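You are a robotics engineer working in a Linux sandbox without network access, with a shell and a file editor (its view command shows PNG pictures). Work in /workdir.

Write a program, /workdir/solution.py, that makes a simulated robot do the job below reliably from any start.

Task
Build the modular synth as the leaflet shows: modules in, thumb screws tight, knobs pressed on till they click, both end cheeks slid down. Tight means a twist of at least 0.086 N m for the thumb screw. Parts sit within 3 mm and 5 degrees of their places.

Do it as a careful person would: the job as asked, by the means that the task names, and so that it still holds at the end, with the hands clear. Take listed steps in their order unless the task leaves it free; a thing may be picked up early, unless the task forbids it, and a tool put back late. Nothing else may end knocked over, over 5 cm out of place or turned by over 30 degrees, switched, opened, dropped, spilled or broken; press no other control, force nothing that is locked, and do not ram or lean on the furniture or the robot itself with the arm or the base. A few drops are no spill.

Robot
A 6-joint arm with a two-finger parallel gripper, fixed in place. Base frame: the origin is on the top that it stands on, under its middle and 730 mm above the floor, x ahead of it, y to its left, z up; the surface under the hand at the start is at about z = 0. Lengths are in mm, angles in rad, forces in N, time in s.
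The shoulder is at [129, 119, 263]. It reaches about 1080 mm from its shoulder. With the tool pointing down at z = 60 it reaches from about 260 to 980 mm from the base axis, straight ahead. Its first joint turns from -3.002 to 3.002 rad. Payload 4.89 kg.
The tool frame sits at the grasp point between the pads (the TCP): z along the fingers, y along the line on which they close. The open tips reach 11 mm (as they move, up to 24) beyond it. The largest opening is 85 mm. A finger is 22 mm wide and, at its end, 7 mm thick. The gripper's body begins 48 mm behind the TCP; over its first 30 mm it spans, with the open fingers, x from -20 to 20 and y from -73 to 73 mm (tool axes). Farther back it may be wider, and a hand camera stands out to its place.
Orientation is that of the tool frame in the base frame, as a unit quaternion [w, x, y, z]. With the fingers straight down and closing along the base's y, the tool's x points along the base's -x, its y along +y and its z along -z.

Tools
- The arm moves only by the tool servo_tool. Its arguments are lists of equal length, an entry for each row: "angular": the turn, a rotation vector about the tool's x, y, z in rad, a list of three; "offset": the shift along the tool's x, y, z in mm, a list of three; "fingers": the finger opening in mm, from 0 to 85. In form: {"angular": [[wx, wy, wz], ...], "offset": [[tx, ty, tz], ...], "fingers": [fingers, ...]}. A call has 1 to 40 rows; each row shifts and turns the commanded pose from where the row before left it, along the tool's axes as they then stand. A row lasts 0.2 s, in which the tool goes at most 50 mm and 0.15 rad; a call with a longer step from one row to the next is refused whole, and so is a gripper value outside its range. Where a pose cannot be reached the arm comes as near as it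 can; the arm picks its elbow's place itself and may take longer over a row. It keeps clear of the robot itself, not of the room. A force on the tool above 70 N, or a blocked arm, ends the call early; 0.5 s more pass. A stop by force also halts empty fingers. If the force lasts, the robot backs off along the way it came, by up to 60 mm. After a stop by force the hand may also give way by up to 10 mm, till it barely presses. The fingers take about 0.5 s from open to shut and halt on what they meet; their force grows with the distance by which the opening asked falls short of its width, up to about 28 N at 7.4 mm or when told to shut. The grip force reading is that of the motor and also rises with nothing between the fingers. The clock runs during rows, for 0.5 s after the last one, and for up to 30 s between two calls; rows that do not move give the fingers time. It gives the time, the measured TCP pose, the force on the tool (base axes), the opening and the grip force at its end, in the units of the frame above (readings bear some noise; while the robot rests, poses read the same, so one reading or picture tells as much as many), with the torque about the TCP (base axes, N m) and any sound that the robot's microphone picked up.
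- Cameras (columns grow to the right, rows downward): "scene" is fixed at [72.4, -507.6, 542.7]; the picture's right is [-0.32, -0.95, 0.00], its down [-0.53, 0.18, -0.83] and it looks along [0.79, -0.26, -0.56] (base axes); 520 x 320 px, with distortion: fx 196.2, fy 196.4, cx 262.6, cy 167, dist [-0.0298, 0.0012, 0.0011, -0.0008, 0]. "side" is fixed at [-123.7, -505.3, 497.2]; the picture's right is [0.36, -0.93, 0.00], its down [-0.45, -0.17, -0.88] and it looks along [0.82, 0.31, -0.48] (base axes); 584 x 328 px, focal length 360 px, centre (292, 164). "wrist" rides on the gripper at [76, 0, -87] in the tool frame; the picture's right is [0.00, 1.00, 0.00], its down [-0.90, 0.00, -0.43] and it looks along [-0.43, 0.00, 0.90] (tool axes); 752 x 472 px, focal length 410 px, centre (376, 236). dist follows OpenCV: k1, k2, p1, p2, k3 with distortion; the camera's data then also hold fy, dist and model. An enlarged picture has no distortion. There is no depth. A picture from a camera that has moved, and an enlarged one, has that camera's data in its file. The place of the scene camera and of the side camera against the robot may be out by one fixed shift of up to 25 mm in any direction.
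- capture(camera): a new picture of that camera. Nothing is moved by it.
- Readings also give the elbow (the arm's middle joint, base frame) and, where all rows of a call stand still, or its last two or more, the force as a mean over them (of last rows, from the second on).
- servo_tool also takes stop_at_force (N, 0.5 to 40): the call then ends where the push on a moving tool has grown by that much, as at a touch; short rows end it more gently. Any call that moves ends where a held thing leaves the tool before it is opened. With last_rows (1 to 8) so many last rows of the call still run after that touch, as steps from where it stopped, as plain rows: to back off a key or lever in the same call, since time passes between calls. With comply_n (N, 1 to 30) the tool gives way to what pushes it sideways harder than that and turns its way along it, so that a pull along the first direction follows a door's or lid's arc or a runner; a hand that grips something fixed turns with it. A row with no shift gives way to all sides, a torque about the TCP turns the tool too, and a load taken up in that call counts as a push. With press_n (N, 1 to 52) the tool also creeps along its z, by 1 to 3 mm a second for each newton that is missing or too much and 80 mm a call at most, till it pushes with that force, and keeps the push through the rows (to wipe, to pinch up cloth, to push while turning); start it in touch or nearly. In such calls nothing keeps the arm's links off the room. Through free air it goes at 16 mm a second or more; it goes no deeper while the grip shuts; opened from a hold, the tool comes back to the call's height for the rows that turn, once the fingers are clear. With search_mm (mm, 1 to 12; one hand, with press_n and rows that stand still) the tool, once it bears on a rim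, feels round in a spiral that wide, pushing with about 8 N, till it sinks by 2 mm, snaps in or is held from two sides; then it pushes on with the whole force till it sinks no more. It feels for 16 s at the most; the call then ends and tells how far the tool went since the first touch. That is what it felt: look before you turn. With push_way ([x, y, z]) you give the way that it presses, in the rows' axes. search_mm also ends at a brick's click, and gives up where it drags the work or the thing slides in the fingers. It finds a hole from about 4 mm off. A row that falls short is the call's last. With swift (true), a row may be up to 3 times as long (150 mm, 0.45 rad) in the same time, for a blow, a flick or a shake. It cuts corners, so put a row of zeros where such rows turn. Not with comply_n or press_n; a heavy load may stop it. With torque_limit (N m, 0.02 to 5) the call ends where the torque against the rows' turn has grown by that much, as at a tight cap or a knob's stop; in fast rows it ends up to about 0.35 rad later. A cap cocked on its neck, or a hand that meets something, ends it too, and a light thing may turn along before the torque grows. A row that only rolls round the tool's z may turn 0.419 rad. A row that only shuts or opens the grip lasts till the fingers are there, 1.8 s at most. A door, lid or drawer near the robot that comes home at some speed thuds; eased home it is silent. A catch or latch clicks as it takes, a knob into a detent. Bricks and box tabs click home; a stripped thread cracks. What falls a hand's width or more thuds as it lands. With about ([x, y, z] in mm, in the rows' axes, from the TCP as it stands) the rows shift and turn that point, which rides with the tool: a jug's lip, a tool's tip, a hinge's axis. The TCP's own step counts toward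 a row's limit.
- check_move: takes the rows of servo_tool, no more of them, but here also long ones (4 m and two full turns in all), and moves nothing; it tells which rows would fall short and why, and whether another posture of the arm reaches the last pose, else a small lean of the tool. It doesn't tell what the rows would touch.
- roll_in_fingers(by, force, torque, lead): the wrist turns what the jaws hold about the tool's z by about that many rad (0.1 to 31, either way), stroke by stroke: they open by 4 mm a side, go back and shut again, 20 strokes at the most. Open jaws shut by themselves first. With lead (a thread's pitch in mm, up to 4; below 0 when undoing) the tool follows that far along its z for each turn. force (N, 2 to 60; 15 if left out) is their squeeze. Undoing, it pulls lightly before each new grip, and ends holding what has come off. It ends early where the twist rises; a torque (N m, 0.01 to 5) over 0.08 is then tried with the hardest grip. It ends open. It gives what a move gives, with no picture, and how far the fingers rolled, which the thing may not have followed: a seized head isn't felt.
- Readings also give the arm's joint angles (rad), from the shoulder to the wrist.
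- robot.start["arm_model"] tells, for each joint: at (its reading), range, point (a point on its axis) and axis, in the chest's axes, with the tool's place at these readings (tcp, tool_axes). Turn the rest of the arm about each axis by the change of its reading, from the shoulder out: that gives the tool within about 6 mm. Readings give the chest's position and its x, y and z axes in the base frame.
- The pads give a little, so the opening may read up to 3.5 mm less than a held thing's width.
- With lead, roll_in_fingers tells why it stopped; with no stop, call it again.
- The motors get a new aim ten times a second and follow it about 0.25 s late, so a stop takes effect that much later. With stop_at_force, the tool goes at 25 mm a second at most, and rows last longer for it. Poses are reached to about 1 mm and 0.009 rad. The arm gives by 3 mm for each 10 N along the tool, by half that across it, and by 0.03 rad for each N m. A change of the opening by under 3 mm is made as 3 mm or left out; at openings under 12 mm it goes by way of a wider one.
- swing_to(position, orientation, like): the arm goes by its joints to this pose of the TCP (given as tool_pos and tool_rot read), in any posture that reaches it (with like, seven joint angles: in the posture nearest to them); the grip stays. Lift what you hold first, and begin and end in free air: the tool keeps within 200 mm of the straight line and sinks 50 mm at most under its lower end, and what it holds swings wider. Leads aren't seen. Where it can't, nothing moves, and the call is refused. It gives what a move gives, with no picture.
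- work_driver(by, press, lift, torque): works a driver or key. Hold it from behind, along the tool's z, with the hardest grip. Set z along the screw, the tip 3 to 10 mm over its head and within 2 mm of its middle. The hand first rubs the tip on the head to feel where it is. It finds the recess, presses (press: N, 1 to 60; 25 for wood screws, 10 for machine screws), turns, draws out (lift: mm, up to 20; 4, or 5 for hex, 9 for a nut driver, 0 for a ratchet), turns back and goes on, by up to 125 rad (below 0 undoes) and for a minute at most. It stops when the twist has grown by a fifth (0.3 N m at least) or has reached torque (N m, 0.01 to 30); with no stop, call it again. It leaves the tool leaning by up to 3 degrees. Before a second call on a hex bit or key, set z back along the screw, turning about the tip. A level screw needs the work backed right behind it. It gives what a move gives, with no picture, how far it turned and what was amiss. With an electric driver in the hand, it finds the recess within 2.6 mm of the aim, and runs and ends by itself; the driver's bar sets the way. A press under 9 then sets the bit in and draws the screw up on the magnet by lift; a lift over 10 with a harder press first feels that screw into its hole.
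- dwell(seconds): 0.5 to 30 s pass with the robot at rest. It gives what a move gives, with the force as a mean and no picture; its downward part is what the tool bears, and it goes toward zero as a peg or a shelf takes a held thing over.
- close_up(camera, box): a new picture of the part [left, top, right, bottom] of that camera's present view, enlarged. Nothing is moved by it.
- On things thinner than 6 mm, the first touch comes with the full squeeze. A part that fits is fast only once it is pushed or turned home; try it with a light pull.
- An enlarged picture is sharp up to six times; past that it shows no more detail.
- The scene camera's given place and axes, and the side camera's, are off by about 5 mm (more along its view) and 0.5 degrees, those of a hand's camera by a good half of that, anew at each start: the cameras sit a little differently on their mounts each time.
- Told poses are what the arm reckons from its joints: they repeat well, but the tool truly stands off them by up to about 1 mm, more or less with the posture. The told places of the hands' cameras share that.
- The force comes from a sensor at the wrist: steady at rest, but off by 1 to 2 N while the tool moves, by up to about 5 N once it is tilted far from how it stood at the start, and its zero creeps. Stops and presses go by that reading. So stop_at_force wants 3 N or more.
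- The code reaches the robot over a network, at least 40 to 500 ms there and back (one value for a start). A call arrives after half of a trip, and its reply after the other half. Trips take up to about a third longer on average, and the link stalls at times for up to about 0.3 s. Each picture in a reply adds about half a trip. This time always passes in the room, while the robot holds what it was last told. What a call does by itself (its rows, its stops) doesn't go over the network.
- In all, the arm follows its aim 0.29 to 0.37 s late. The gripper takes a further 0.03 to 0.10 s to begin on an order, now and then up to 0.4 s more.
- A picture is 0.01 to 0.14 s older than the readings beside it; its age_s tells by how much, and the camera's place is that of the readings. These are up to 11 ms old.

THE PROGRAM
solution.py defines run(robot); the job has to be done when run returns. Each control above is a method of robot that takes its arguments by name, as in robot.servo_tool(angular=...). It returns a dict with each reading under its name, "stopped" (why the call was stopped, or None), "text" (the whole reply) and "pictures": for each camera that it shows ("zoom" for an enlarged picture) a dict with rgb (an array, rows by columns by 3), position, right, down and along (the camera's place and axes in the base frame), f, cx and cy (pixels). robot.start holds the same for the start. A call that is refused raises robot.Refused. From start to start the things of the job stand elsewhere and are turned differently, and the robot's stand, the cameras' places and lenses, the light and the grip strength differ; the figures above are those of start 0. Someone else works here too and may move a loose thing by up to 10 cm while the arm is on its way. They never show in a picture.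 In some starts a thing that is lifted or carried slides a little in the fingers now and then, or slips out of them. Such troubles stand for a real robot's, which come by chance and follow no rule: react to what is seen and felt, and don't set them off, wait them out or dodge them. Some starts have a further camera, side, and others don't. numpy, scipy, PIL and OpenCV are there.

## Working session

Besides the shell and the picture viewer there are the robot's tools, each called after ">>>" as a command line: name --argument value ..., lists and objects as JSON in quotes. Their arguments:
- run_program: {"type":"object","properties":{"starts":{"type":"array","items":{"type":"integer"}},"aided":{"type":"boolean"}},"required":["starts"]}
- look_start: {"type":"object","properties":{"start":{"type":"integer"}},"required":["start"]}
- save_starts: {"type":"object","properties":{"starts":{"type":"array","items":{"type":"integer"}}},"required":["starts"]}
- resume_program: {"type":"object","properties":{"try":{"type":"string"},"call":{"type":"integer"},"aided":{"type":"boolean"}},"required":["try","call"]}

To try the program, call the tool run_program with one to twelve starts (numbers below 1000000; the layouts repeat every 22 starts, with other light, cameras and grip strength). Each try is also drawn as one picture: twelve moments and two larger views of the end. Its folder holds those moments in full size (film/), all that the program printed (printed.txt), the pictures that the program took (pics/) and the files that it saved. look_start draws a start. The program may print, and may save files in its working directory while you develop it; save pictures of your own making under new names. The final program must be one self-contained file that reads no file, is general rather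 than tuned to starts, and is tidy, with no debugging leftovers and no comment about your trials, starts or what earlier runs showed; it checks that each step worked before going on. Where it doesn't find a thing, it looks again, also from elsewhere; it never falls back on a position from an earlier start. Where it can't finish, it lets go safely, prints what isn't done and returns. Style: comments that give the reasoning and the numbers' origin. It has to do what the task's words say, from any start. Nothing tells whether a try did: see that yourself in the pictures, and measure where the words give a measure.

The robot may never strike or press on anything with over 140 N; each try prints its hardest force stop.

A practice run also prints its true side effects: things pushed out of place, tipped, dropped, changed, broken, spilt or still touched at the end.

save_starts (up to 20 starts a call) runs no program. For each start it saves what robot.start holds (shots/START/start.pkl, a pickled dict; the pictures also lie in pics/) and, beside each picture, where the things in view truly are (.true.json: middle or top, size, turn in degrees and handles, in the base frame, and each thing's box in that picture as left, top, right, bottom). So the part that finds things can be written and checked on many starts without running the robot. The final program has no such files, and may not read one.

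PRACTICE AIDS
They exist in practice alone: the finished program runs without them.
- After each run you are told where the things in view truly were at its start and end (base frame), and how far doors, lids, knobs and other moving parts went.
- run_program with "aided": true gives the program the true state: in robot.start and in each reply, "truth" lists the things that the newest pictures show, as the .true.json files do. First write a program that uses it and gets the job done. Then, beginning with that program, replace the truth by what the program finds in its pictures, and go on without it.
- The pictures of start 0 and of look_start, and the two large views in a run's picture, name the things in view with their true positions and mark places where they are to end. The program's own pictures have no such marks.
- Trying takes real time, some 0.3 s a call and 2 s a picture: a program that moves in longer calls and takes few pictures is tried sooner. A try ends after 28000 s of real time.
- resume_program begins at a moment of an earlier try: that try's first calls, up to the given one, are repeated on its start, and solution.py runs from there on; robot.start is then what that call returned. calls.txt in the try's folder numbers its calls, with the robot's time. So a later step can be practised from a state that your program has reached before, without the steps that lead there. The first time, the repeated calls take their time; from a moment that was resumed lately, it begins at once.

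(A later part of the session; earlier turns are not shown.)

```bash
cd /workdir; cat > tools_truth.py <<'E'
import json,glob,sys
def things(s):
    out=[]
    for c in ('wrist','side','scene'):
        try: d=json.load(open(f'shots/{s}/pics/000_{c}.true.json'))
        except: continue
        for t in d['things']:
            if not any(t['name']==o['name'] and t['centre']==o['centre'] for o in out): out.append(t)
    return out
if __name__=='__main__':
  for s in range(24):
    print('---',s)
    for t in things(s):
        print('  ',t['name'],t['centre'],t['size'],t['yaw'],t['tilt'], {k:v for k,v in t.items() if k not in('name','centre','size','yaw','tilt','box','foot_top_z')} or '')
E
python3 tools_truth.py
```

```text
--- 0
   synth skiff [651.0, -166.0, 30.0] [248.0, 138.0, 59.0] 157.0 0 
   oscillator module [449.0, -241.0, 24.0] [50.0, 128.0, 47.0] 171.0 0 
   filter module [975.0, -212.0, 24.0] [50.0, 128.0, 47.0] 107.0 0 
   envelope module [345.0, -206.0, 24.0] [50.0, 128.0, 47.0] 7.0 0 
   amplifier module [843.0, -278.0, 24.0] [50.0, 128.0, 47.0] -175.0 0 
   wooden end cheek [853.0, -409.0, 28.0] [16.0, 138.0, 56.0] -99.0 0 
   wooden end cheek [436.0, -386.0, 28.0] [16.0, 138.0, 56.0] -91.0 0 
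   thumb screw [872.0, -26.0, 8.0] [16.0, 16.0, 24.0] -110.0 91 
   thumb screw [688.0, -321.0, 8.0] [16.0, 16.0, 24.0] 61.0 91 
   thumb screw [336.0, -329.0, 8.0] [16.0, 16.0, 24.0] -150.0 91 
   thumb screw [482.0, -422.0, 8.0] [16.0, 16.0, 24.0] -5.0 91 
   red knob [943.0, -291.0, 9.0] [19.0, 19.0, 17.0] -23.0 0 
   red knob [484.0, -341.0, 9.0] [19.0, 19.0, 17.0] 9.0 0 
   yellow knob [819.0, -22.0, 9.0] [19.0, 19.0, 17.0] 63.0 0 
   yellow knob [428.0, -47.0, 9.0] [19.0, 19.0, 17.0] 39.0 0 
   blue knob [289.0, -411.0, 9.0] [19.0, 19.0, 17.0] -99.0 0 
--- 1
   synth skiff [702.0, -131.0, 30.0] [248.0, 138.0, 59.0] 22.0 0 
   oscillator module [514.0, -254.0, 24.0] [50.0, 128.0, 47.0] -174.0 0 
   filter module [1065.0, -177.0, 24.0] [50.0, 128.0, 47.0] -21.0 0 
   envelope module [425.0, -258.0, 24.0] [50.0, 128.0, 47.0] -179.0 0 
   amplifier module [900.0, -227.0, 24.0] [50.0, 128.0, 47.0] 167.0 0 
   wooden end cheek [955.0, -428.0, 28.0] [16.0, 138.0, 56.0] -100.0 0 
   wooden end cheek [395.0, -546.0, 28.0] [16.0, 138.0, 56.0] 134.0 0 
   thumb screw [852.0, -448.0, 8.0] [16.0, 16.0, 24.0] -30.0 91 
   thumb screw [786.0, -340.0, 8.0] [16.0, 16.0, 24.0] 111.0 91 
   thumb screw [648.0, -364.0, 8.0] [16.0, 16.0, 24.0] 13.0 91 
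   thumb screw [421.0, -417.0, 8.0] [16.0, 16.0, 24.0] 19.0 91 
   red knob [984.0, -490.0, 9.0] [19.0, 19.0, 17.0] 73.0 0 
   red knob [509.0, -145.0, 9.0] [19.0, 19.0, 17.0] -50.0 0 
   yellow knob [741.0, -364.0, 9.0] [19.0, 19.0, 17.0] -164.0 0 
   yellow knob [587.0, -463.0, 9.0] [19.0, 19.0, 17.0] -78.0 0 
   blue knob [846.0, -399.0, 9.0] [19.0, 19.0, 17.0] -118.0 0 
--- 2
   synth skiff [649.0, -302.0, 30.0] [248.0, 138.0, 59.0] -179.0 0 
   oscillator module [452.0, -313.0, 24.0] [50.0, 128.0, 47.0] 168.0 0 
   filter module [986.0, -248.0, 24.0] [50.0, 128.0, 47.0] -157.0 0 
   envelope module [323.0, -137.0, 24.0] [50.0, 128.0, 47.0] 157.0 0 
   amplifier module [780.0, -53.0, 24.0] [50.0, 128.0, 47.0] -124.0 0 
   wooden end cheek [835.0, -421.0, 28.0] [16.0, 138.0, 56.0] -99.0 0 
   wooden end cheek [356.0, -456.0, 28.0] [16.0, 138.0, 56.0] -96.0 0 
   thumb screw [825.0, -210.0, 8.0] [16.0, 16.0, 24.0] -168.0 91 
   thumb screw [474.0, -412.0, 8.0] [16.0, 16.0, 24.0] -37.0 91 
   thumb screw [370.0, -496.0, 8.0] [16.0, 16.0, 24.0] -170.0 91 
   red knob [830.0, -371.0, 9.0] [19.0, 19.0, 17.0] 135.0 0 
   red knob [485.0, -74.0, 9.0] [19.0, 19.0, 17.0] -54.0 0 
   yellow knob [642.0, -119.0, 9.0] [19.0, 19.0, 17.0] 158.0 0 
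   yellow knob [444.0, -209.0, 9.0] [19.0, 19.0, 17.0] -16.0 0 
   blue knob [865.0, -212.0, 9.0] [19.0, 19.0, 17.0] 177.0 0 
   blue knob [324.0, -293.0, 9.0] [19.0, 19.0, 17.0] -31.0 0 
--- 3
   synth skiff [612.0, -115.0, 30.0] [248.0, 138.0, 59.0] -105.0 0 
   oscillator module [466.0, -229.0, 24.0] [50.0, 128.0, 47.0] 175.0 0 
   filter module [948.0, -327.0, 24.0] [50.0, 128.0, 47.0] 178.0 0 
   envelope module [375.0, -258.0, 24.0] [50.0, 128.0, 47.0] -179.0 0 
   amplifier module [792.0, -282.0, 24.0] [50.0, 128.0, 47.0] -19.0 0 
   wooden end cheek [917.0, -531.0, 28.0] [16.0, 138.0, 56.0] 175.0 0 
   wooden end cheek [427.0, -421.0, 28.0] [16.0, 138.0, 56.0] -106.0 0 
   thumb screw [799.0, -385.0, 8.0] [16.0, 16.0, 24.0] 126.0 91 
   thumb screw [799.0, -156.0, 8.0] [16.0, 16.0, 24.0] 3.0 91 
   thumb screw [506.0, -345.0, 8.0] [16.0, 16.0, 24.0] 43.0 91 
   thumb screw [336.0, -363.0, 8.0] [16.0, 16.0, 24.0] -172.0 91 
   red knob [875.0, -332.0, 9.0] [19.0, 19.0, 17.0] -51.0 0 
   red knob [523.0, -454.0, 9.0] [19.0, 19.0, 17.0] -121.0 0 
   yellow knob [1014.0, -362.0, 9.0] [19.0, 19.0, 17.0] 59.0 0 
   yellow knob [397.0, -351.0, 9.0] [19.0, 19.0, 17.0] 17.0 0 
   blue knob [911.0, -419.0, 9.0] [19.0, 19.0, 17.0] -90.0 0 
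--- 4
   synth skiff [640.0, -249.0, 30.0] [248.0, 138.0, 59.0] 179.0 0 
   oscillator module [441.0, -241.0, 24.0] [50.0, 128.0, 47.0] 179.0 0 
   filter module [920.0, -62.0, 24.0] [50.0, 128.0, 47.0] -141.0 0 
   envelope module [325.0, -208.0, 24.0] [50.0, 128.0, 47.0] -179.0 0 
   amplifier module [844.0, -212.0, 24.0] [50.0, 128.0, 47.0] -176.0 0 
   wooden end cheek [798.0, -371.0, 28.0] [16.0, 138.0, 56.0] -102.0 0 
   wooden end cheek [388.0, -413.0, 28.0] [16.0, 138.0, 56.0] -91.0 0 
   thumb screw [547.0, -89.0, 8.0] [16.0, 16.0, 24.0] -30.0 91 
   thumb screw [306.0, -109.0, 8.0] [16.0, 16.0, 24.0] -59.0 91 
   red knob [591.0, -124.0, 9.0] [19.0, 19.0, 17.0] -157.0 0 
   red knob [436.0, -367.0, 9.0] [19.0, 19.0, 17.0] 139.0 0 
   yellow knob [924.0, -459.0, 9.0] [19.0, 19.0, 17.0] 97.0 0 
   yellow knob [478.0, -365.0, 9.0] [19.0, 19.0, 17.0] 34.0 0 
   blue knob [1014.0, -339.0, 9.0] [19.0, 19.0, 17.0] -94.0 0 
   blue knob [485.0, -134.0, 9.0] [19.0, 19.0, 17.0] -132.0 0 
   white knob [927.0, -291.0, 9.0] [19.0, 19.0, 17.0] 173.0 0 
--- 5
   synth skiff [636.0, -117.0, 30.0] [248.0, 138.0, 59.0] 28.0 0 
   oscillator module [419.0, -180.0, 24.0] [50.0, 128.0, 47.0] 170.0 0 
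   filter module [970.0, -105.0, 24.0] [50.0, 128.0, 47.0] -6.0 0 
   envelope module [327.0, -189.0, 24.0] [50.0, 128.0, 47.0] -176.0 0 
   amplifier module [843.0, -193.0, 24.0] [50.0, 128.0, 47.0] -178.0 0 
   wooden end cheek [891.0, -368.0, 28.0] [16.0, 138.0, 56.0] 56.0 0 
   wooden end cheek [345.0, -393.0, 28.0] [16.0, 138.0, 56.0] -87.0 0 
   thumb screw [783.0, -400.0, 8.0] [16.0, 16.0, 24.0] 17.0 91 
   thumb screw [459.0, -332.0, 8.0] [16.0, 16.0, 24.0] -49.0 91 
   thumb screw [503.0, -293.0, 8.0] [16.0, 16.0, 24.0] 134.0 91 
   red knob [777.0, -302.0, 9.0] [19.0, 19.0, 17.0] 24.0 0 
   red knob [222.0, -366.0, 9.0] [19.0, 19.0, 17.0] 178.0 0 
   yellow knob [839.0, -289.0, 9.0] [19.0, 19.0, 17.0] 123.0 0 
   yellow knob [258.0, -316.0, 9.0] [19.0, 19.0, 17.0] 9.0 0 
   blue knob [886.0, -95.0, 9.0] [19.0, 19.0, 17.0] -133.0 0 
   blue knob [347.0, -283.0, 9.0] [19.0, 19.0, 17.0] -97.0 0 
--- 6
   synth skiff [540.0, -285.0, 30.0] [248.0, 138.0, 59.0] -179.0 0 
   oscillator module [361.0, -251.0, 24.0] [50.0, 128.0, 47.0] 169.0 0 
   filter module [933.0, -334.0, 24.0] [50.0, 128.0, 47.0] 8.0 0 
   envelope module [260.0, -276.0, 24.0] [50.0, 128.0, 47.0] 164.0 0 
   amplifier module [769.0, -280.0, 24.0] [50.0, 128.0, 47.0] 100.0 0 
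   wooden end cheek [802.0, -448.0, 28.0] [16.0, 138.0, 56.0] -90.0 0 
   wooden end cheek [335.0, -438.0, 28.0] [16.0, 138.0, 56.0] -90.0 0 
   thumb screw [804.0, -366.0, 8.0] [16.0, 16.0, 24.0] -128.0 91 
   thumb screw [760.0, -410.0, 8.0] [16.0, 16.0, 24.0] -98.0 91 
   thumb screw [357.0, -500.0, 8.0] [16.0, 16.0, 24.0] -92.0 91 
   thumb screw [423.0, -548.0, 8.0] [16.0, 16.0, 24.0] -102.0 91 
   red knob [790.0, -209.0, 9.0] [19.0, 19.0, 17.0] -52.0 0 
   red knob [179.0, -438.0, 9.0] [19.0, 19.0, 17.0] 140.0 0 
   yellow knob [787.0, -49.0, 9.0] [19.0, 19.0, 17.0] -72.0 0 
   yellow knob [546.0, -139.0, 9.0] [19.0, 19.0, 17.0] 124.0 0 
   blue knob [861.0, -368.0, 9.0] [19.0, 19.0, 17.0] 133.0 0 
--- 7
   synth skiff [675.0, -262.0, 30.0] [248.0, 138.0, 59.0] -180.0 0 
   oscillator module [455.0, -195.0, 24.0] [50.0, 128.0, 47.0] 163.0 0 
   filter module [958.0, -147.0, 24.0] [50.0, 128.0, 47.0] -172.0 0 
   envelope module [365.0, -27.0, 24.0] [50.0, 128.0, 47.0] -154.0 0 
   amplifier module [791.0, -80.0, 24.0] [50.0, 128.0, 47.0] 171.0 0 
   wooden end cheek [927.0, -370.0, 28.0] [16.0, 138.0, 56.0] -82.0 0 
   wooden end cheek [464.0, -374.0, 28.0] [16.0, 138.0, 56.0] 121.0 0 
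   thumb screw [859.0, -291.0, 8.0] [16.0, 16.0, 24.0] 27.0 91 
   thumb screw [354.0, -250.0, 8.0] [16.0, 16.0, 24.0] 12.0 91 
   thumb screw [578.0, -89.0, 8.0] [16.0, 16.0, 24.0] -153.0 91 
   red knob [1010.0, -443.0, 9.0] [19.0, 19.0, 17.0] 152.0 0 
   red knob [338.0, -186.0, 9.0] [19.0, 19.0, 17.0] 102.0 0 
   yellow knob [827.0, -187.0, 9.0] [19.0, 19.0, 17.0] -120.0 0 
   yellow knob [428.0, -301.0, 9.0] [19.0, 19.0, 17.0] -104.0 0 
   blue knob [870.0, -164.0, 9.0] [19.0, 19.0, 17.0] 128.0 0 
   blue knob [279.0, -373.0, 9.0] [19.0, 19.0, 17.0] -102.0 0 
--- 8
   synth skiff [610.0, -283.0, 30.0] [248.0, 138.0, 59.0] 180.0 0 
   oscillator module [416.0, -171.0, 24.0] [50.0, 128.0, 47.0] 1.0 0 
   filter module [961.0, -211.0, 24.0] [50.0, 128.0, 47.0] -3.0 0 
   envelope module [313.0, -246.0, 24.0] [50.0, 128.0, 47.0] -161.0 0 
   amplifier module [580.0, -116.0, 24.0] [50.0, 128.0, 47.0] 91.0 0 
   wooden end cheek [818.0, -445.0, 28.0] [16.0, 138.0, 56.0] -89.0 0 
   wooden end cheek [354.0, -401.0, 28.0] [16.0, 138.0, 56.0] -117.0 0 
   thumb screw [808.0, -331.0, 8.0] [16.0, 16.0, 24.0] 19.0 91 
   thumb screw [493.0, -174.0, 8.0] [16.0, 16.0, 24.0] 90.0 91 
   thumb screw [441.0, -334.0, 8.0] [16.0, 16.0, 24.0] 86.0 91 
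   red knob [404.0, -305.0, 9.0] [19.0, 19.0, 17.0] 108.0 0 
   yellow knob [770.0, -397.0, 9.0] [19.0, 19.0, 17.0] -165.0 0 
   yellow knob [251.0, -462.0, 9.0] [19.0, 19.0, 17.0] 170.0 0 
   blue knob [904.0, -305.0, 9.0] [19.0, 19.0, 17.0] -44.0 0 
   blue knob [464.0, -457.0, 9.0] [19.0, 19.0, 17.0] 117.0 0 
   white knob [799.0, -288.0, 9.0] [19.0, 19.0, 17.0] -43.0 0 
--- 9
   synth skiff [586.0, -146.0, 30.0] [248.0, 138.0, 59.0] -102.0 0 
   oscillator module [354.0, -139.0, 24.0] [50.0, 128.0, 47.0] -154.0 0 
   filter module [852.0, -159.0, 24.0] [50.0, 128.0, 47.0] -7.0 0 
   envelope module [238.0, -182.0, 24.0] [50.0, 128.0, 47.0] 2.0 0 
   amplifier module [776.0, -215.0, 24.0] [50.0, 128.0, 47.0] -180.0 0 
   wooden end cheek [830.0, -324.0, 28.0] [16.0, 138.0, 56.0] -82.0 0 
   wooden end cheek [359.0, -356.0, 28.0] [16.0, 138.0, 56.0] -95.0 0 
   thumb screw [705.0, -255.0, 8.0] [16.0, 16.0, 24.0] 94.0 91 
   thumb screw [565.0, -311.0, 8.0] [16.0, 16.0, 24.0] 42.0 91 
   thumb screw [535.0, -368.0, 20.0] [16.0, 16.0, 24.0] 0.0 0 
   thumb screw [315.0, -239.0, 8.0] [16.0, 16.0, 24.0] -107.0 91 
   red knob [926.0, -390.0, 9.0] [19.0, 19.0, 17.0] 167.0 0 
   red knob [296.0, -292.0, 9.0] [19.0, 19.0, 17.0] -61.0 0 
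   yellow knob [886.0, -385.0, 9.0] [19.0, 19.0, 17.0] -126.0 0 
   yellow knob [242.0, -448.0, 9.0] [19.0, 19.0, 17.0] -127.0 0 
   blue knob [930.0, -240.0, 9.0] [19.0, 19.0, 17.0] -42.0 0 
--- 10
   synth skiff [710.0, -233.0, 30.0] [248.0, 138.0, 59.0] 180.0 0 
   oscillator module [546.0, -50.0, 24.0] [50.0, 128.0, 47.0] 8.0 0 
   filter module [1042.0, -115.0, 24.0] [50.0, 128.0, 47.0] -72.0 0 
   envelope module [451.0, -143.0, 24.0] [50.0, 128.0, 47.0] -179.0 0 
   amplifier module [1040.0, -260.0, 24.0] [50.0, 128.0, 47.0] -69.0 0 
   wooden end cheek [910.0, -244.0, 28.0] [16.0, 138.0, 56.0] 19.0 0 
   wooden end cheek [544.0, -349.0, 28.0] [16.0, 138.0, 56.0] -93.0 0 
   thumb screw [759.0, -119.0, 8.0] [16.0, 16.0, 24.0] -93.0 91 
   thumb screw [754.0, -382.0, 20.0] [16.0, 16.0, 24.0] 0.0 0 
   thumb screw [543.0, -398.0, 8.0] [16.0, 16.0, 24.0] -180.0 91 
   thumb screw [444.0, -388.0, 8.0] [16.0, 16.0, 24.0] 76.0 91 
   red knob [828.0, -17.0, 9.0] [19.0, 19.0, 17.0] 96.0 0 
   red knob [457.0, -475.0, 9.0] [19.0, 19.0, 17.0] -19.0 0 
   yellow knob [1015.0, -374.0, 9.0] [19.0, 19.0, 17.0] -112.0 0 
   yellow knob [523.0, -162.0, 9.0] [19.0, 19.0, 17.0] -26.0 0 
   blue knob [893.0, -9.0, 9.0] [19.0, 19.0, 17.0] 52.0 0 
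--- 11
   synth skiff [619.0, -252.0, 30.0] [248.0, 138.0, 59.0] 178.0 0 
   oscillator module [401.0, -143.0, 24.0] [50.0, 128.0, 47.0] -10.0 0 
   filter module [914.0, -229.0, 24.0] [50.0, 128.0, 47.0] 3.0 0 
   envelope module [307.0, -204.0, 24.0] [50.0, 128.0, 47.0] -179.0 0 
   amplifier module [828.0, -242.0, 24.0] [50.0, 128.0, 47.0] 2.0 0 
   wooden end cheek [869.0, -378.0, 28.0] [16.0, 138.0, 56.0] -136.0 0 
   wooden end cheek [333.0, -411.0, 28.0] [16.0, 138.0, 56.0] 0.0 0 
   thumb screw [767.0, -409.0, 8.0] [16.0, 16.0, 24.0] -2.0 91 
   thumb screw [391.0, -310.0, 8.0] [16.0, 16.0, 24.0] 80.0 91 
   thumb screw [504.0, -57.0, 8.0] [16.0, 16.0, 24.0] -177.0 91 
   red knob [805.0, -124.0, 9.0] [19.0, 19.0, 17.0] 175.0 0 
   red knob [231.0, -400.0, 9.0] [19.0, 19.0, 17.0] 123.0 0 
   yellow knob [655.0, -134.0, 9.0] [19.0, 19.0, 17.0] 77.0 0 
   yellow knob [398.0, -375.0, 9.0] [19.0, 19.0, 17.0] 14.0 0 
   blue knob [920.0, -475.0, 9.0] [19.0, 19.0, 17.0] 144.0 0 
   blue knob [305.0, -312.0, 9.0] [19.0, 19.0, 17.0] 169.0 0 
--- 12
   synth skiff [569.0, -246.0, 30.0] [248.0, 138.0, 59.0] -177.0 0 
   oscillator module [424.0, -37.0, 24.0] [50.0, 128.0, 47.0] -48.0 0 
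   filter module [903.0, -78.0, 24.0] [50.0, 128.0, 47.0] 121.0 0 
   envelope module [253.0, -216.0, 24.0] [50.0, 128.0, 47.0] 176.0 0 
   amplifier module [795.0, -273.0, 24.0] [50.0, 128.0, 47.0] -170.0 0 
   wooden end cheek [875.0, -377.0, 28.0] [16.0, 138.0, 56.0] -84.0 0 
   wooden end cheek [328.0, -349.0, 28.0] [16.0, 138.0, 56.0] -53.0 0 
   thumb screw [784.0, -168.0, 8.0] [16.0, 16.0, 24.0] -34.0 91 
   thumb screw [722.0, -378.0, 8.0] [16.0, 16.0, 24.0] -168.0 91 
   thumb screw [567.0, -122.0, 8.0] [16.0, 16.0, 24.0] 126.0 91 
   thumb screw [397.0, -268.0, 8.0] [16.0, 16.0, 24.0] 92.0 91 
   red knob [899.0, -218.0, 9.0] [19.0, 19.0, 17.0] 60.0 0 
   red knob [201.0, -398.0, 9.0] [19.0, 19.0, 17.0] -124.0 0 
   yellow knob [904.0, -313.0, 9.0] [19.0, 19.0, 17.0] 120.0 0 
   yellow knob [433.0, -373.0, 9.0] [19.0, 19.0, 17.0] -1.0 0 
   blue knob [903.0, -453.0, 9.0] [19.0, 19.0, 17.0] 61.0 0 
--- 13
   synth skiff [677.0, -169.0, 30.0] [248.0, 138.0, 59.0] 89.0 0 
   oscillator module [472.0, -282.0, 24.0] [50.0, 128.0, 47.0] -177.0 0 
   filter module [989.0, -110.0, 24.0] [50.0, 128.0, 47.0] -30.0 0 
   envelope module [314.0, -391.0, 24.0] [50.0, 128.0, 47.0] -7.0 0 
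   amplifier module [821.0, -117.0, 24.0] [50.0, 128.0, 47.0] 148.0 0 
   wooden end cheek [938.0, -420.0, 28.0] [16.0, 138.0, 56.0] -30.0 0 
   wooden end cheek [443.0, -379.0, 28.0] [16.0, 138.0, 56.0] -95.0 0 
   thumb screw [853.0, -376.0, 8.0] [16.0, 16.0, 24.0] -144.0 91 
   thumb screw [701.0, -421.0, 8.0] [16.0, 16.0, 24.0] -12.0 91 
   thumb screw [567.0, -224.0, 8.0] [16.0, 16.0, 24.0] -125.0 91 
   thumb screw [434.0, -181.0, 8.0] [16.0, 16.0, 24.0] 178.0 91 
   red knob [1040.0, -252.0, 9.0] [19.0, 19.0, 17.0] 71.0 0 
   red knob [537.0, -266.0, 9.0] [19.0, 19.0, 17.0] 14.0 0 
   yellow knob [897.0, -255.0, 9.0] [19.0, 19.0, 17.0] 13.0 0 
   yellow knob [531.0, -139.0, 9.0] [19.0, 19.0, 17.0] 125.0 0 
   blue knob [789.0, -307.0, 9.0] [19.0, 19.0, 17.0] -42.0 0 
--- 14
   synth skiff [483.0, -209.0, 30.0] [248.0, 138.0, 59.0] 93.0 0 
   oscillator module [356.0, -246.0, 24.0] [50.0, 128.0, 47.0] -2.0 0 
   filter module [901.0, -282.0, 24.0] [50.0, 128.0, 47.0] 84.0 0 
   envelope module [260.0, -285.0, 24.0] [50.0, 128.0, 47.0] 177.0 0 
   amplifier module [684.0, -149.0, 24.0] [50.0, 128.0, 47.0] -40.0 0 
   wooden end cheek [749.0, -431.0, 28.0] [16.0, 138.0, 56.0] -107.0 0 
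   wooden end cheek [323.0, -435.0, 28.0] [16.0, 138.0, 56.0] -87.0 0 
   thumb screw [734.0, -297.0, 8.0] [16.0, 16.0, 24.0] 14.0 91 
   thumb screw [855.0, -413.0, 8.0] [16.0, 16.0, 24.0] 1.0 91 
   thumb screw [426.0, -384.0, 8.0] [16.0, 16.0, 24.0] 16.0 91 
   thumb screw [382.0, -393.0, 8.0] [16.0, 16.0, 24.0] 87.0 91 
   red knob [929.0, -522.0, 9.0] [19.0, 19.0, 17.0] -169.0 0 
   red knob [243.0, -387.0, 9.0] [19.0, 19.0, 17.0] -168.0 0 
   yellow knob [784.0, -367.0, 9.0] [19.0, 19.0, 17.0] 36.0 0 
   yellow knob [419.0, -461.0, 9.0] [19.0, 19.0, 17.0] 10.0 0 
   blue knob [917.0, -188.0, 9.0] [19.0, 19.0, 17.0] 27.0 0 
--- 15
   synth skiff [636.0, -126.0, 30.0] [248.0, 138.0, 59.0] 176.0 0 
   oscillator module [359.0, -149.0, 24.0] [50.0, 128.0, 47.0] -11.0 0 
   filter module [855.0, -281.0, 24.0] [50.0, 128.0, 47.0] 170.0 0 
   envelope module [361.0, -303.0, 24.0] [50.0, 128.0, 47.0] 114.0 0 
   amplifier module [846.0, -68.0, 24.0] [50.0, 128.0, 47.0] -168.0 0 
   wooden end cheek [835.0, -388.0, 28.0] [16.0, 138.0, 56.0] -90.0 0 
   wooden end cheek [368.0, -399.0, 28.0] [16.0, 138.0, 56.0] -95.0 0 
   thumb screw [864.0, -451.0, 8.0] [16.0, 16.0, 24.0] -16.0 91 
   thumb screw [628.0, -321.0, 8.0] [16.0, 16.0, 24.0] -19.0 91 
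   thumb screw [561.0, -252.0, 8.0] [16.0, 16.0, 24.0] -82.0 91 
   thumb screw [338.0, -527.0, 8.0] [16.0, 16.0, 24.0] -85.0 91 
   red knob [944.0, -371.0, 9.0] [19.0, 19.0, 17.0] -118.0 0 
   red knob [257.0, -442.0, 9.0] [19.0, 19.0, 17.0] -161.0 0 
   yellow knob [964.0, -314.0, 9.0] [19.0, 19.0, 17.0] 4.0 0 
   yellow knob [467.0, -396.0, 9.0] [19.0, 19.0, 17.0] -38.0 0 
   blue knob [922.0, -493.0, 9.0] [19.0, 19.0, 17.0] -87.0 0 
--- 16
   synth skiff [626.0, -200.0, 30.0] [248.0, 138.0, 59.0] -101.0 0 
   oscillator module [412.0, -261.0, 24.0] [50.0, 128.0, 47.0] -162.0 0 
   filter module [953.0, -298.0, 24.0] [50.0, 128.0, 47.0] -103.0 0 
   envelope module [305.0, -188.0, 24.0] [50.0, 128.0, 47.0] -169.0 0 
   amplifier module [783.0, -132.0, 24.0] [50.0, 128.0, 47.0] 157.0 0 
   wooden end cheek [844.0, -432.0, 28.0] [16.0, 138.0, 56.0] -86.0 0 
   wooden end cheek [392.0, -360.0, 28.0] [16.0, 138.0, 56.0] -91.0 0 
   thumb screw [804.0, -352.0, 8.0] [16.0, 16.0, 24.0] 147.0 91 
   thumb screw [953.0, -368.0, 8.0] [16.0, 16.0, 24.0] -68.0 91 
   thumb screw [349.0, -407.0, 8.0] [16.0, 16.0, 24.0] 50.0 91 
   thumb screw [411.0, -445.0, 8.0] [16.0, 16.0, 24.0] -135.0 91 
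   red knob [621.0, -368.0, 9.0] [19.0, 19.0, 17.0] 95.0 0 
   red knob [296.0, -398.0, 9.0] [19.0, 19.0, 17.0] -155.0 0 
   yellow knob [979.0, -512.0, 9.0] [19.0, 19.0, 17.0] 138.0 0 
   yellow knob [341.0, -458.0, 9.0] [19.0, 19.0, 17.0] -19.0 0 
   blue knob [735.0, -438.0, 9.0] [19.0, 19.0, 17.0] -94.0 0 
--- 17
   synth skiff [555.0, -200.0, 30.0] [248.0, 138.0, 59.0] 93.0 0 
   oscillator module [410.0, -193.0, 24.0] [50.0, 128.0, 47.0] -152.0 0 
   filter module [928.0, -371.0, 24.0] [50.0, 128.0, 47.0] 164.0 0 
   envelope module [261.0, -207.0, 24.0] [50.0, 128.0, 47.0] -1.0 0 
   amplifier module [755.0, -147.0, 24.0] [50.0, 128.0, 47.0] 176.0 0 
   wooden end cheek [765.0, -332.0, 28.0] [16.0, 138.0, 56.0] -123.0 0 
   wooden end cheek [318.0, -414.0, 28.0] [16.0, 138.0, 56.0] -83.0 0 
   thumb screw [673.0, -322.0, 8.0] [16.0, 16.0, 24.0] -61.0 91 
   thumb screw [512.0, -364.0, 8.0] [16.0, 16.0, 24.0] 125.0 91 
   thumb screw [327.0, -301.0, 8.0] [16.0, 16.0, 24.0] 49.0 91 
   red knob [828.0, -99.0, 9.0] [19.0, 19.0, 17.0] -58.0 0 
   red knob [267.0, -351.0, 9.0] [19.0, 19.0, 17.0] -31.0 0 
   yellow knob [736.0, -412.0, 9.0] [19.0, 19.0, 17.0] -87.0 0 
   yellow knob [331.0, -346.0, 9.0] [19.0, 19.0, 17.0] -5.0 0 
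   blue knob [854.0, -303.0, 9.0] [19.0, 19.0, 17.0] -176.0 0 
   blue knob [211.0, -522.0, 9.0] [19.0, 19.0, 17.0] -73.0 0 
--- 18
   synth skiff [610.0, -233.0, 30.0] [248.0, 138.0, 59.0] 180.0 0 
   oscillator module [518.0, -63.0, 24.0] [50.0, 128.0, 47.0] -22.0 0 
   filter module [771.0, -12.0, 24.0] [50.0, 128.0, 47.0] -144.0 0 
   envelope module [407.0, -150.0, 24.0] [50.0, 128.0, 47.0] -4.0 0 
   amplifier module [869.0, -292.0, 24.0] [50.0, 128.0, 47.0] -168.0 0 
   wooden end cheek [819.0, -401.0, 28.0] [16.0, 138.0, 56.0] -95.0 0 
   wooden end cheek [382.0, -324.0, 28.0] [16.0, 138.0, 56.0] 5.0 0 
   thumb screw [768.0, -133.0, 8.0] [16.0, 16.0, 24.0] -107.0 91 
   thumb screw [663.0, -127.0, 8.0] [16.0, 16.0, 24.0] 177.0 91 
   thumb screw [444.0, -322.0, 8.0] [16.0, 16.0, 24.0] 16.0 91 
   red knob [775.0, -198.0, 9.0] [19.0, 19.0, 17.0] -166.0 0 
   red knob [356.0, -429.0, 9.0] [19.0, 19.0, 17.0] 8.0 0 
   yellow knob [668.0, -419.0, 9.0] [19.0, 19.0, 17.0] 148.0 0 
   yellow knob [309.0, -367.0, 9.0] [19.0, 19.0, 17.0] 76.0 0 
   blue knob [776.0, -262.0, 9.0] [19.0, 19.0, 17.0] -14.0 0 
   blue knob [301.0, -215.0, 9.0] [19.0, 19.0, 17.0] -75.0 0 
--- 19
   synth skiff [568.0, -306.0, 30.0] [248.0, 138.0, 59.0] -178.0 0 
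   oscillator module [389.0, -243.0, 24.0] [50.0, 128.0, 47.0] 179.0 0 
   filter module [895.0, -229.0, 24.0] [50.0, 128.0, 47.0] 49.0 0 
   envelope module [256.0, -184.0, 24.0] [50.0, 128.0, 47.0] -167.0 0 
   amplifier module [773.0, -155.0, 24.0] [50.0, 128.0, 47.0] -16.0 0 
   wooden end cheek [841.0, -502.0, 28.0] [16.0, 138.0, 56.0] 3.0 0 
   wooden end cheek [289.0, -389.0, 28.0] [16.0, 138.0, 56.0] -87.0 0 
   thumb screw [723.0, -263.0, 8.0] [16.0, 16.0, 24.0] 75.0 91 
   thumb screw [779.0, -351.0, 8.0] [16.0, 16.0, 24.0] 60.0 91 
   thumb screw [403.0, -434.0, 8.0] [16.0, 16.0, 24.0] -63.0 91 
   thumb screw [372.0, -58.0, 8.0] [16.0, 16.0, 24.0] 59.0 91 
   red knob [773.0, -429.0, 9.0] [19.0, 19.0, 17.0] 89.0 0 
   red knob [285.0, -439.0, 9.0] [19.0, 19.0, 17.0] -56.0 0 
   yellow knob [393.0, -357.0, 9.0] [19.0, 19.0, 17.0] -142.0 0 
   blue knob [626.0, -138.0, 9.0] [19.0, 19.0, 17.0] 53.0 0 
   blue knob [549.0, -135.0, 9.0] [19.0, 19.0, 17.0] -36.0 0 
--- 20
   synth skiff [572.0, -230.0, 30.0] [248.0, 138.0, 59.0] -178.0 0 
   oscillator module [372.0, -163.0, 24.0] [50.0, 128.0, 47.0] -167.0 0 
   filter module [890.0, -89.0, 24.0] [50.0, 128.0, 47.0] -180.0 0 
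   envelope module [255.0, -139.0, 24.0] [50.0, 128.0, 47.0] -163.0 0 
   amplifier module [704.0, -44.0, 24.0] [50.0, 128.0, 47.0] 171.0 0 
   wooden end cheek [903.0, -304.0, 28.0] [16.0, 138.0, 56.0] 92.0 0 
   wooden end cheek [335.0, -388.0, 28.0] [16.0, 138.0, 56.0] -90.0 0 
   thumb screw [782.0, -346.0, 8.0] [16.0, 16.0, 24.0] -89.0 91 
   thumb screw [846.0, -391.0, 8.0] [16.0, 16.0, 24.0] -22.0 91 
   thumb screw [362.0, -344.0, 8.0] [16.0, 16.0, 24.0] 80.0 91 
   thumb screw [612.0, -106.0, 8.0] [16.0, 16.0, 24.0] 73.0 91 
   red knob [742.0, -390.0, 9.0] [19.0, 19.0, 17.0] 0.0 0 
   red knob [376.0, -273.0, 9.0] [19.0, 19.0, 17.0] 34.0 0 
   yellow knob [710.0, -342.0, 9.0] [19.0, 19.0, 17.0] 27.0 0 
   yellow knob [406.0, -346.0, 9.0] [19.0, 19.0, 17.0] 91.0 0 
   blue knob [905.0, -200.0, 9.0] [19.0, 19.0, 17.0] 123.0 0 
--- 21
   synth skiff [684.0, -283.0, 30.0] [248.0, 138.0, 59.0] 179.0 0 
   oscillator module [492.0, -325.0, 24.0] [50.0, 128.0, 47.0] 15.0 0 
   filter module [997.0, -114.0, 24.0] [50.0, 128.0, 47.0] 113.0 0 
   envelope module [375.0, -318.0, 24.0] [50.0, 128.0, 47.0] -13.0 0 
   amplifier module [883.0, -287.0, 24.0] [50.0, 128.0, 47.0] -176.0 0 
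   wooden end cheek [953.0, -409.0, 28.0] [16.0, 138.0, 56.0] -74.0 0 
   wooden end cheek [404.0, -434.0, 28.0] [16.0, 138.0, 56.0] -103.0 0 
   thumb screw [740.0, -467.0, 8.0] [16.0, 16.0, 24.0] 5.0 91 
   thumb screw [842.0, -428.0, 8.0] [16.0, 16.0, 24.0] 54.0 91 
   thumb screw [634.0, -413.0, 20.0] [16.0, 16.0, 24.0] 2.0 0 
   thumb screw [353.0, -195.0, 8.0] [16.0, 16.0, 24.0] 177.0 91 
   red knob [766.0, -144.0, 9.0] [19.0, 19.0, 17.0] 152.0 0 
   red knob [297.0, -447.0, 9.0] [19.0, 19.0, 17.0] -41.0 0 
   yellow knob [1004.0, -262.0, 9.0] [19.0, 19.0, 17.0] -83.0 0 
   yellow knob [656.0, -175.0, 9.0] [19.0, 19.0, 17.0] 19.0 0 
   blue knob [942.0, -315.0, 9.0] [19.0, 19.0, 17.0] 68.0 0 
--- 22
   synth skiff [651.0, -166.0, 30.0] [248.0, 138.0, 59.0] 157.0 0 
   oscillator module [449.0, -241.0, 24.0] [50.0, 128.0, 47.0] 171.0 0 
   filter module [975.0, -212.0, 24.0] [50.0, 128.0, 47.0] 107.0 0 
   envelope module [345.0, -206.0, 24.0] [50.0, 128.0, 47.0] 7.0 0 
   amplifier module [843.0, -278.0, 24.0] [50.0, 128.0, 47.0] -175.0 0 
   wooden end cheek [853.0, -409.0, 28.0] [16.0, 138.0, 56.0] -99.0 0 
   wooden end cheek [436.0, -386.0, 28.0] [16.0, 138.0, 56.0] -91.0 0 
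   thumb screw [872.0, -26.0, 8.0] [16.0, 16.0, 24.0] -110.0 91 
   thumb screw [688.0, -321.0, 8.0] [16.0, 16.0, 24.0] 61.0 91 
   thumb screw [336.0, -329.0, 8.0] [16.0, 16.0, 24.0] -150.0 91 
   thumb screw [482.0, -422.0, 8.0] [16.0, 16.0, 24.0] -5.0 91 
   red knob [943.0, -291.0, 9.0] [19.0, 19.0, 17.0] -23.0 0 
   red knob [484.0, -341.0, 9.0] [19.0, 19.0, 17.0] 9.0 0 
   yellow knob [819.0, -22.0, 9.0] [19.0, 19.0, 17.0] 63.0 0 
   yellow knob [428.0, -47.0, 9.0] [19.0, 19.0, 17.0] 39.0 0 
   blue knob [925.0, -473.0, 9.0] [19.0, 19.0, 17.0] -71.0 0 
--- 23
   synth skiff [702.0, -131.0, 30.0] [248.0, 138.0, 59.0] 22.0 0 
   oscillator module [514.0, -254.0, 24.0] [50.0, 128.0, 47.0] -174.0 0 
   filter module [1065.0, -177.0, 24.0] [50.0, 128.0, 47.0] -21.0 0 
   envelope module [425.0, -258.0, 24.0] [50.0, 128.0, 47.0] -179.0 0 
   amplifier module [900.0, -227.0, 24.0] [50.0, 128.0, 47.0] 167.0 0 
   wooden end cheek [955.0, -428.0, 28.0] [16.0, 138.0, 56.0] -100.0 0 
   wooden end cheek [395.0, -546.0, 28.0] [16.0, 138.0, 56.0] 134.0 0 
   thumb screw [852.0, -448.0, 8.0] [16.0, 16.0, 24.0] -30.0 91 
   thumb screw [786.0, -340.0, 8.0] [16.0, 16.0, 24.0] 111.0 91 
   thumb screw [648.0, -364.0, 8.0] [16.0, 16.0, 24.0] 13.0 91 
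   thumb screw [421.0, -417.0, 8.0] [16.0, 16.0, 24.0] 19.0 91 
   red knob [984.0, -490.0, 9.0] [19.0, 19.0, 17.0] 73.0 0 
   red knob [509.0, -145.0, 9.0] [19.0, 19.0, 17.0] -50.0 0 
   yellow knob [741.0, -364.0, 9.0] [19.0, 19.0, 17.0] -164.0 0 
   yellow knob [587.0, -463.0, 9.0] [19.0, 19.0, 17.0] -78.0 0 
   blue knob [846.0, -399.0, 9.0] [19.0, 19.0, 17.0] -118.0 0 
```

```bash
cd /workdir; mkdir -p v; python3 -c "
from PIL import Image
for cam,(w,h) in dict(wrist=(752,472),side=(584,328),scene=(520,320)).items():
  for k in range(4):
    M=Image.new('RGB',(w*3 if cam!='wrist' else w*2,h*2 if cam!='wrist' else h*3))
    n=3 if cam!='wrist' else 2
    for i in range(6):
        s=k*6+i
        try: im=Image.open(f'shots/{s}/pics/000_{cam}.png'); print(s,cam,im.size)
        except: continue
        M.paste(im.resize((w,h)),((i%n)*w,(i//n)*h))
    M.save(f'v/m_{cam}_{k}.png')
" | awk '{print $2,$3,$4}' | sort | uniq -c
```

```text
     24 scene (520, 320)
     24 side (584, 328)
     24 wrist (752, 472)
```

View /workdir/v/m_wrist_0.png

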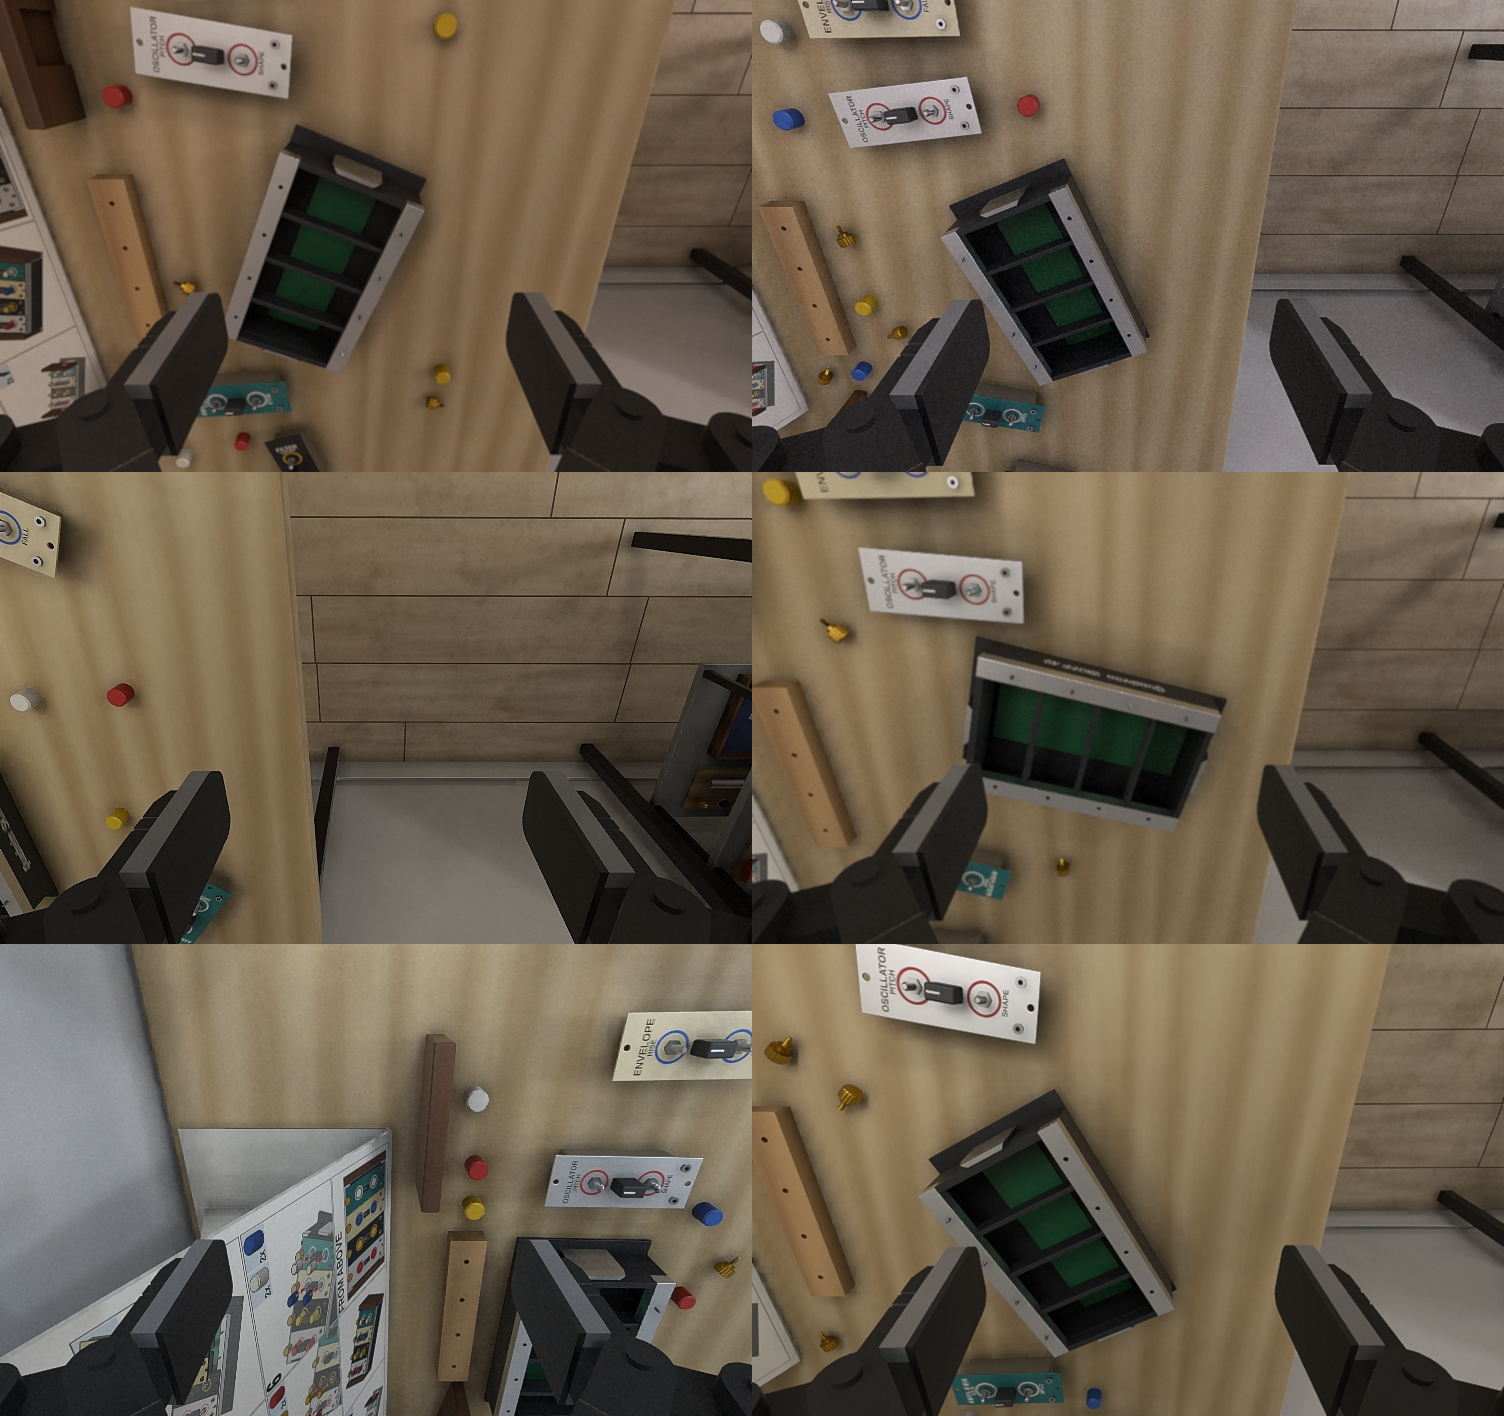

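View /workdir/v/m_side_0.png

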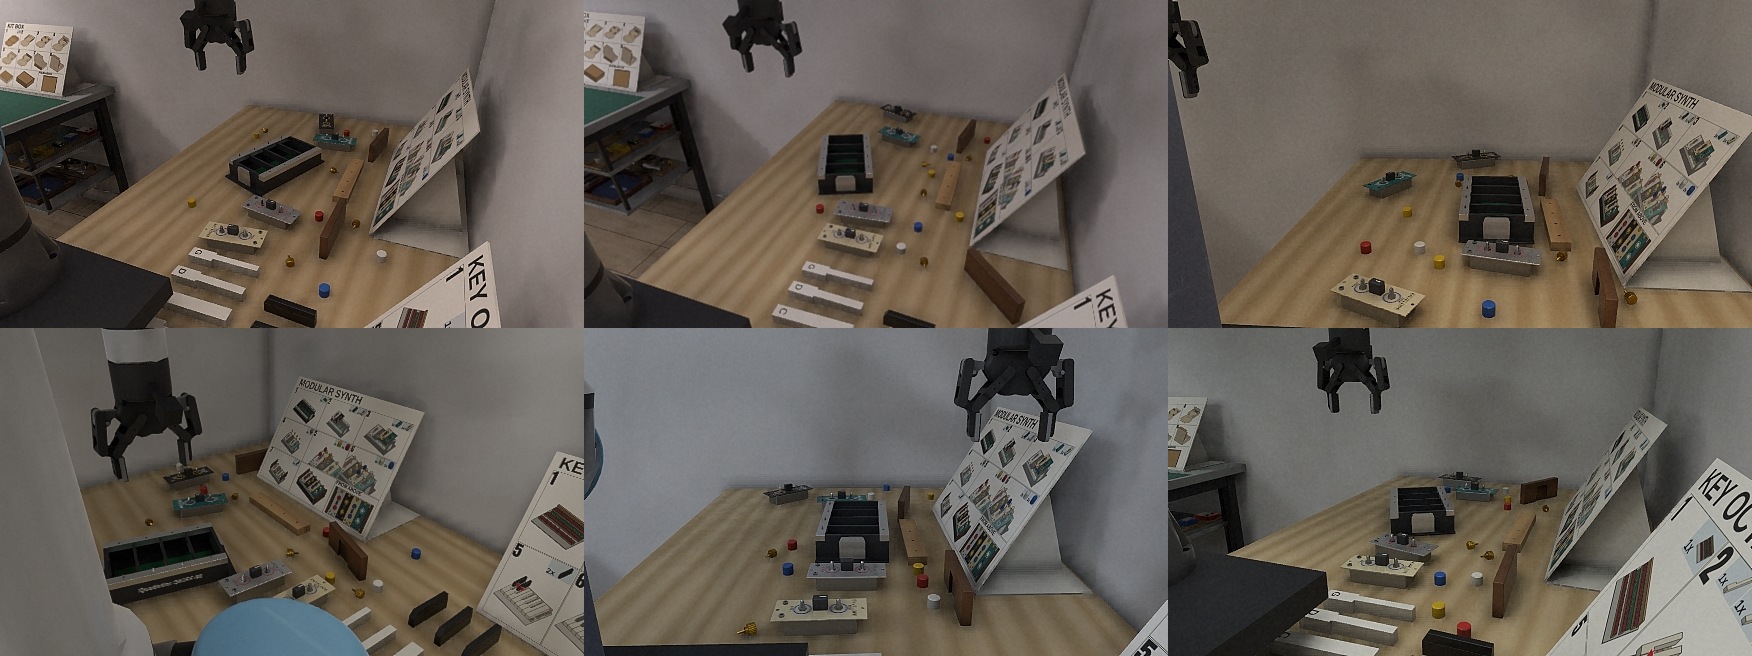

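```bash
cd /workdir; cat > base.py <<'E'
import numpy as np, cv2, pickle, time
from scipy.spatial.transform import Rotation as Rot
def rot_of(r):
    w,x,y,z=r['tool_rot']; return Rot.from_quat([x,y,z,w]).as_matrix()
def quat_of(R):
    x,y,z,w=Rot.from_matrix(R).as_quat(); return [float(w),float(x),float(y),float(z)]
def Rz(a): return Rot.from_rotvec([0,0,a]).as_matrix()
def down(yaw=0.0,pitch=0.0):
    return Rz(yaw)@np.diag([-1.,1,-1])@Rot.from_rotvec([0,pitch,0]).as_matrix()
class Arm:
    def __init__(s,robot):
        s.r=robot; s.last=robot.start; s.w=85.; s.n=0
    @property
    def p(s): return np.array(s.last['tool_pos'],float)
    @property
    def R(s): return rot_of(s.last)
    def rows(s,p,R,w=None,step=45.,astep=0.14):
        p0,R0=s.p,s.R
        if w is not None: s.w=w
        rv=Rot.from_matrix(R0.T@R).as_rotvec(); d=np.array(p,float)-p0
        n=int(max(1,np.ceil(np.linalg.norm(d)/step),np.ceil(np.linalg.norm(rv)/astep)))
        A=[];O=[]
        for i in range(n):
            Ri=R0@Rot.from_rotvec(rv*i/n).as_matrix()
            A.append((rv/n).tolist());O.append((Ri.T@d/n).tolist())
        return dict(angular=A,offset=O,fingers=[float(s.w)]*n)
    def go(s,p,R,w=None,step=45.,astep=0.14,**k):
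        rows=s.rows(p,R,w,step,astep)
        s.last=s.r.servo_tool(**rows,**k)
        print('go',np.round(p,1),'->',s.last['tool_pos'],s.last['stopped'],s.last['force'],s.last.get('joint angles'),list(s.last.get('pictures',{})))
        return s.last
    def cap(s,name,cam='wrist',box=None):
        r=s.r.capture(camera=cam) if box is None else s.r.close_up(camera=cam,box=box)
        pic=list(r['pictures'].values())[0] if box is None else r['pictures']['zoom']
        pickle.dump(r,open(name+'.pkl','wb'))
        cv2.imwrite(name+'.png',pic['rgb'][...,::-1])
        return r
E
cat base.py > solution.py; cat >> solution.py <<'E'
def run(robot):
    a=Arm(robot)
    a.go([513,-108,350],down(-np.pi/2-0.17))
    print(a.last['text'])
    a.cap('a1')
    a.go([660,-230,260],down(-np.pi/2-0.17,-0.45))
    r=a.cap('a2'); print(r['text'])
    for i,b in enumerate([[150,0,450,190],[300,0,600,190],[150,150,450,340],[300,150,600,340]]):
        r=a.cap(f'a2_{i}',box=b); print(r['text'], {k:(v if k!='rgb' else v.shape) for k,v in r['pictures']['zoom'].items()})
E
```

```text
(no output)
```

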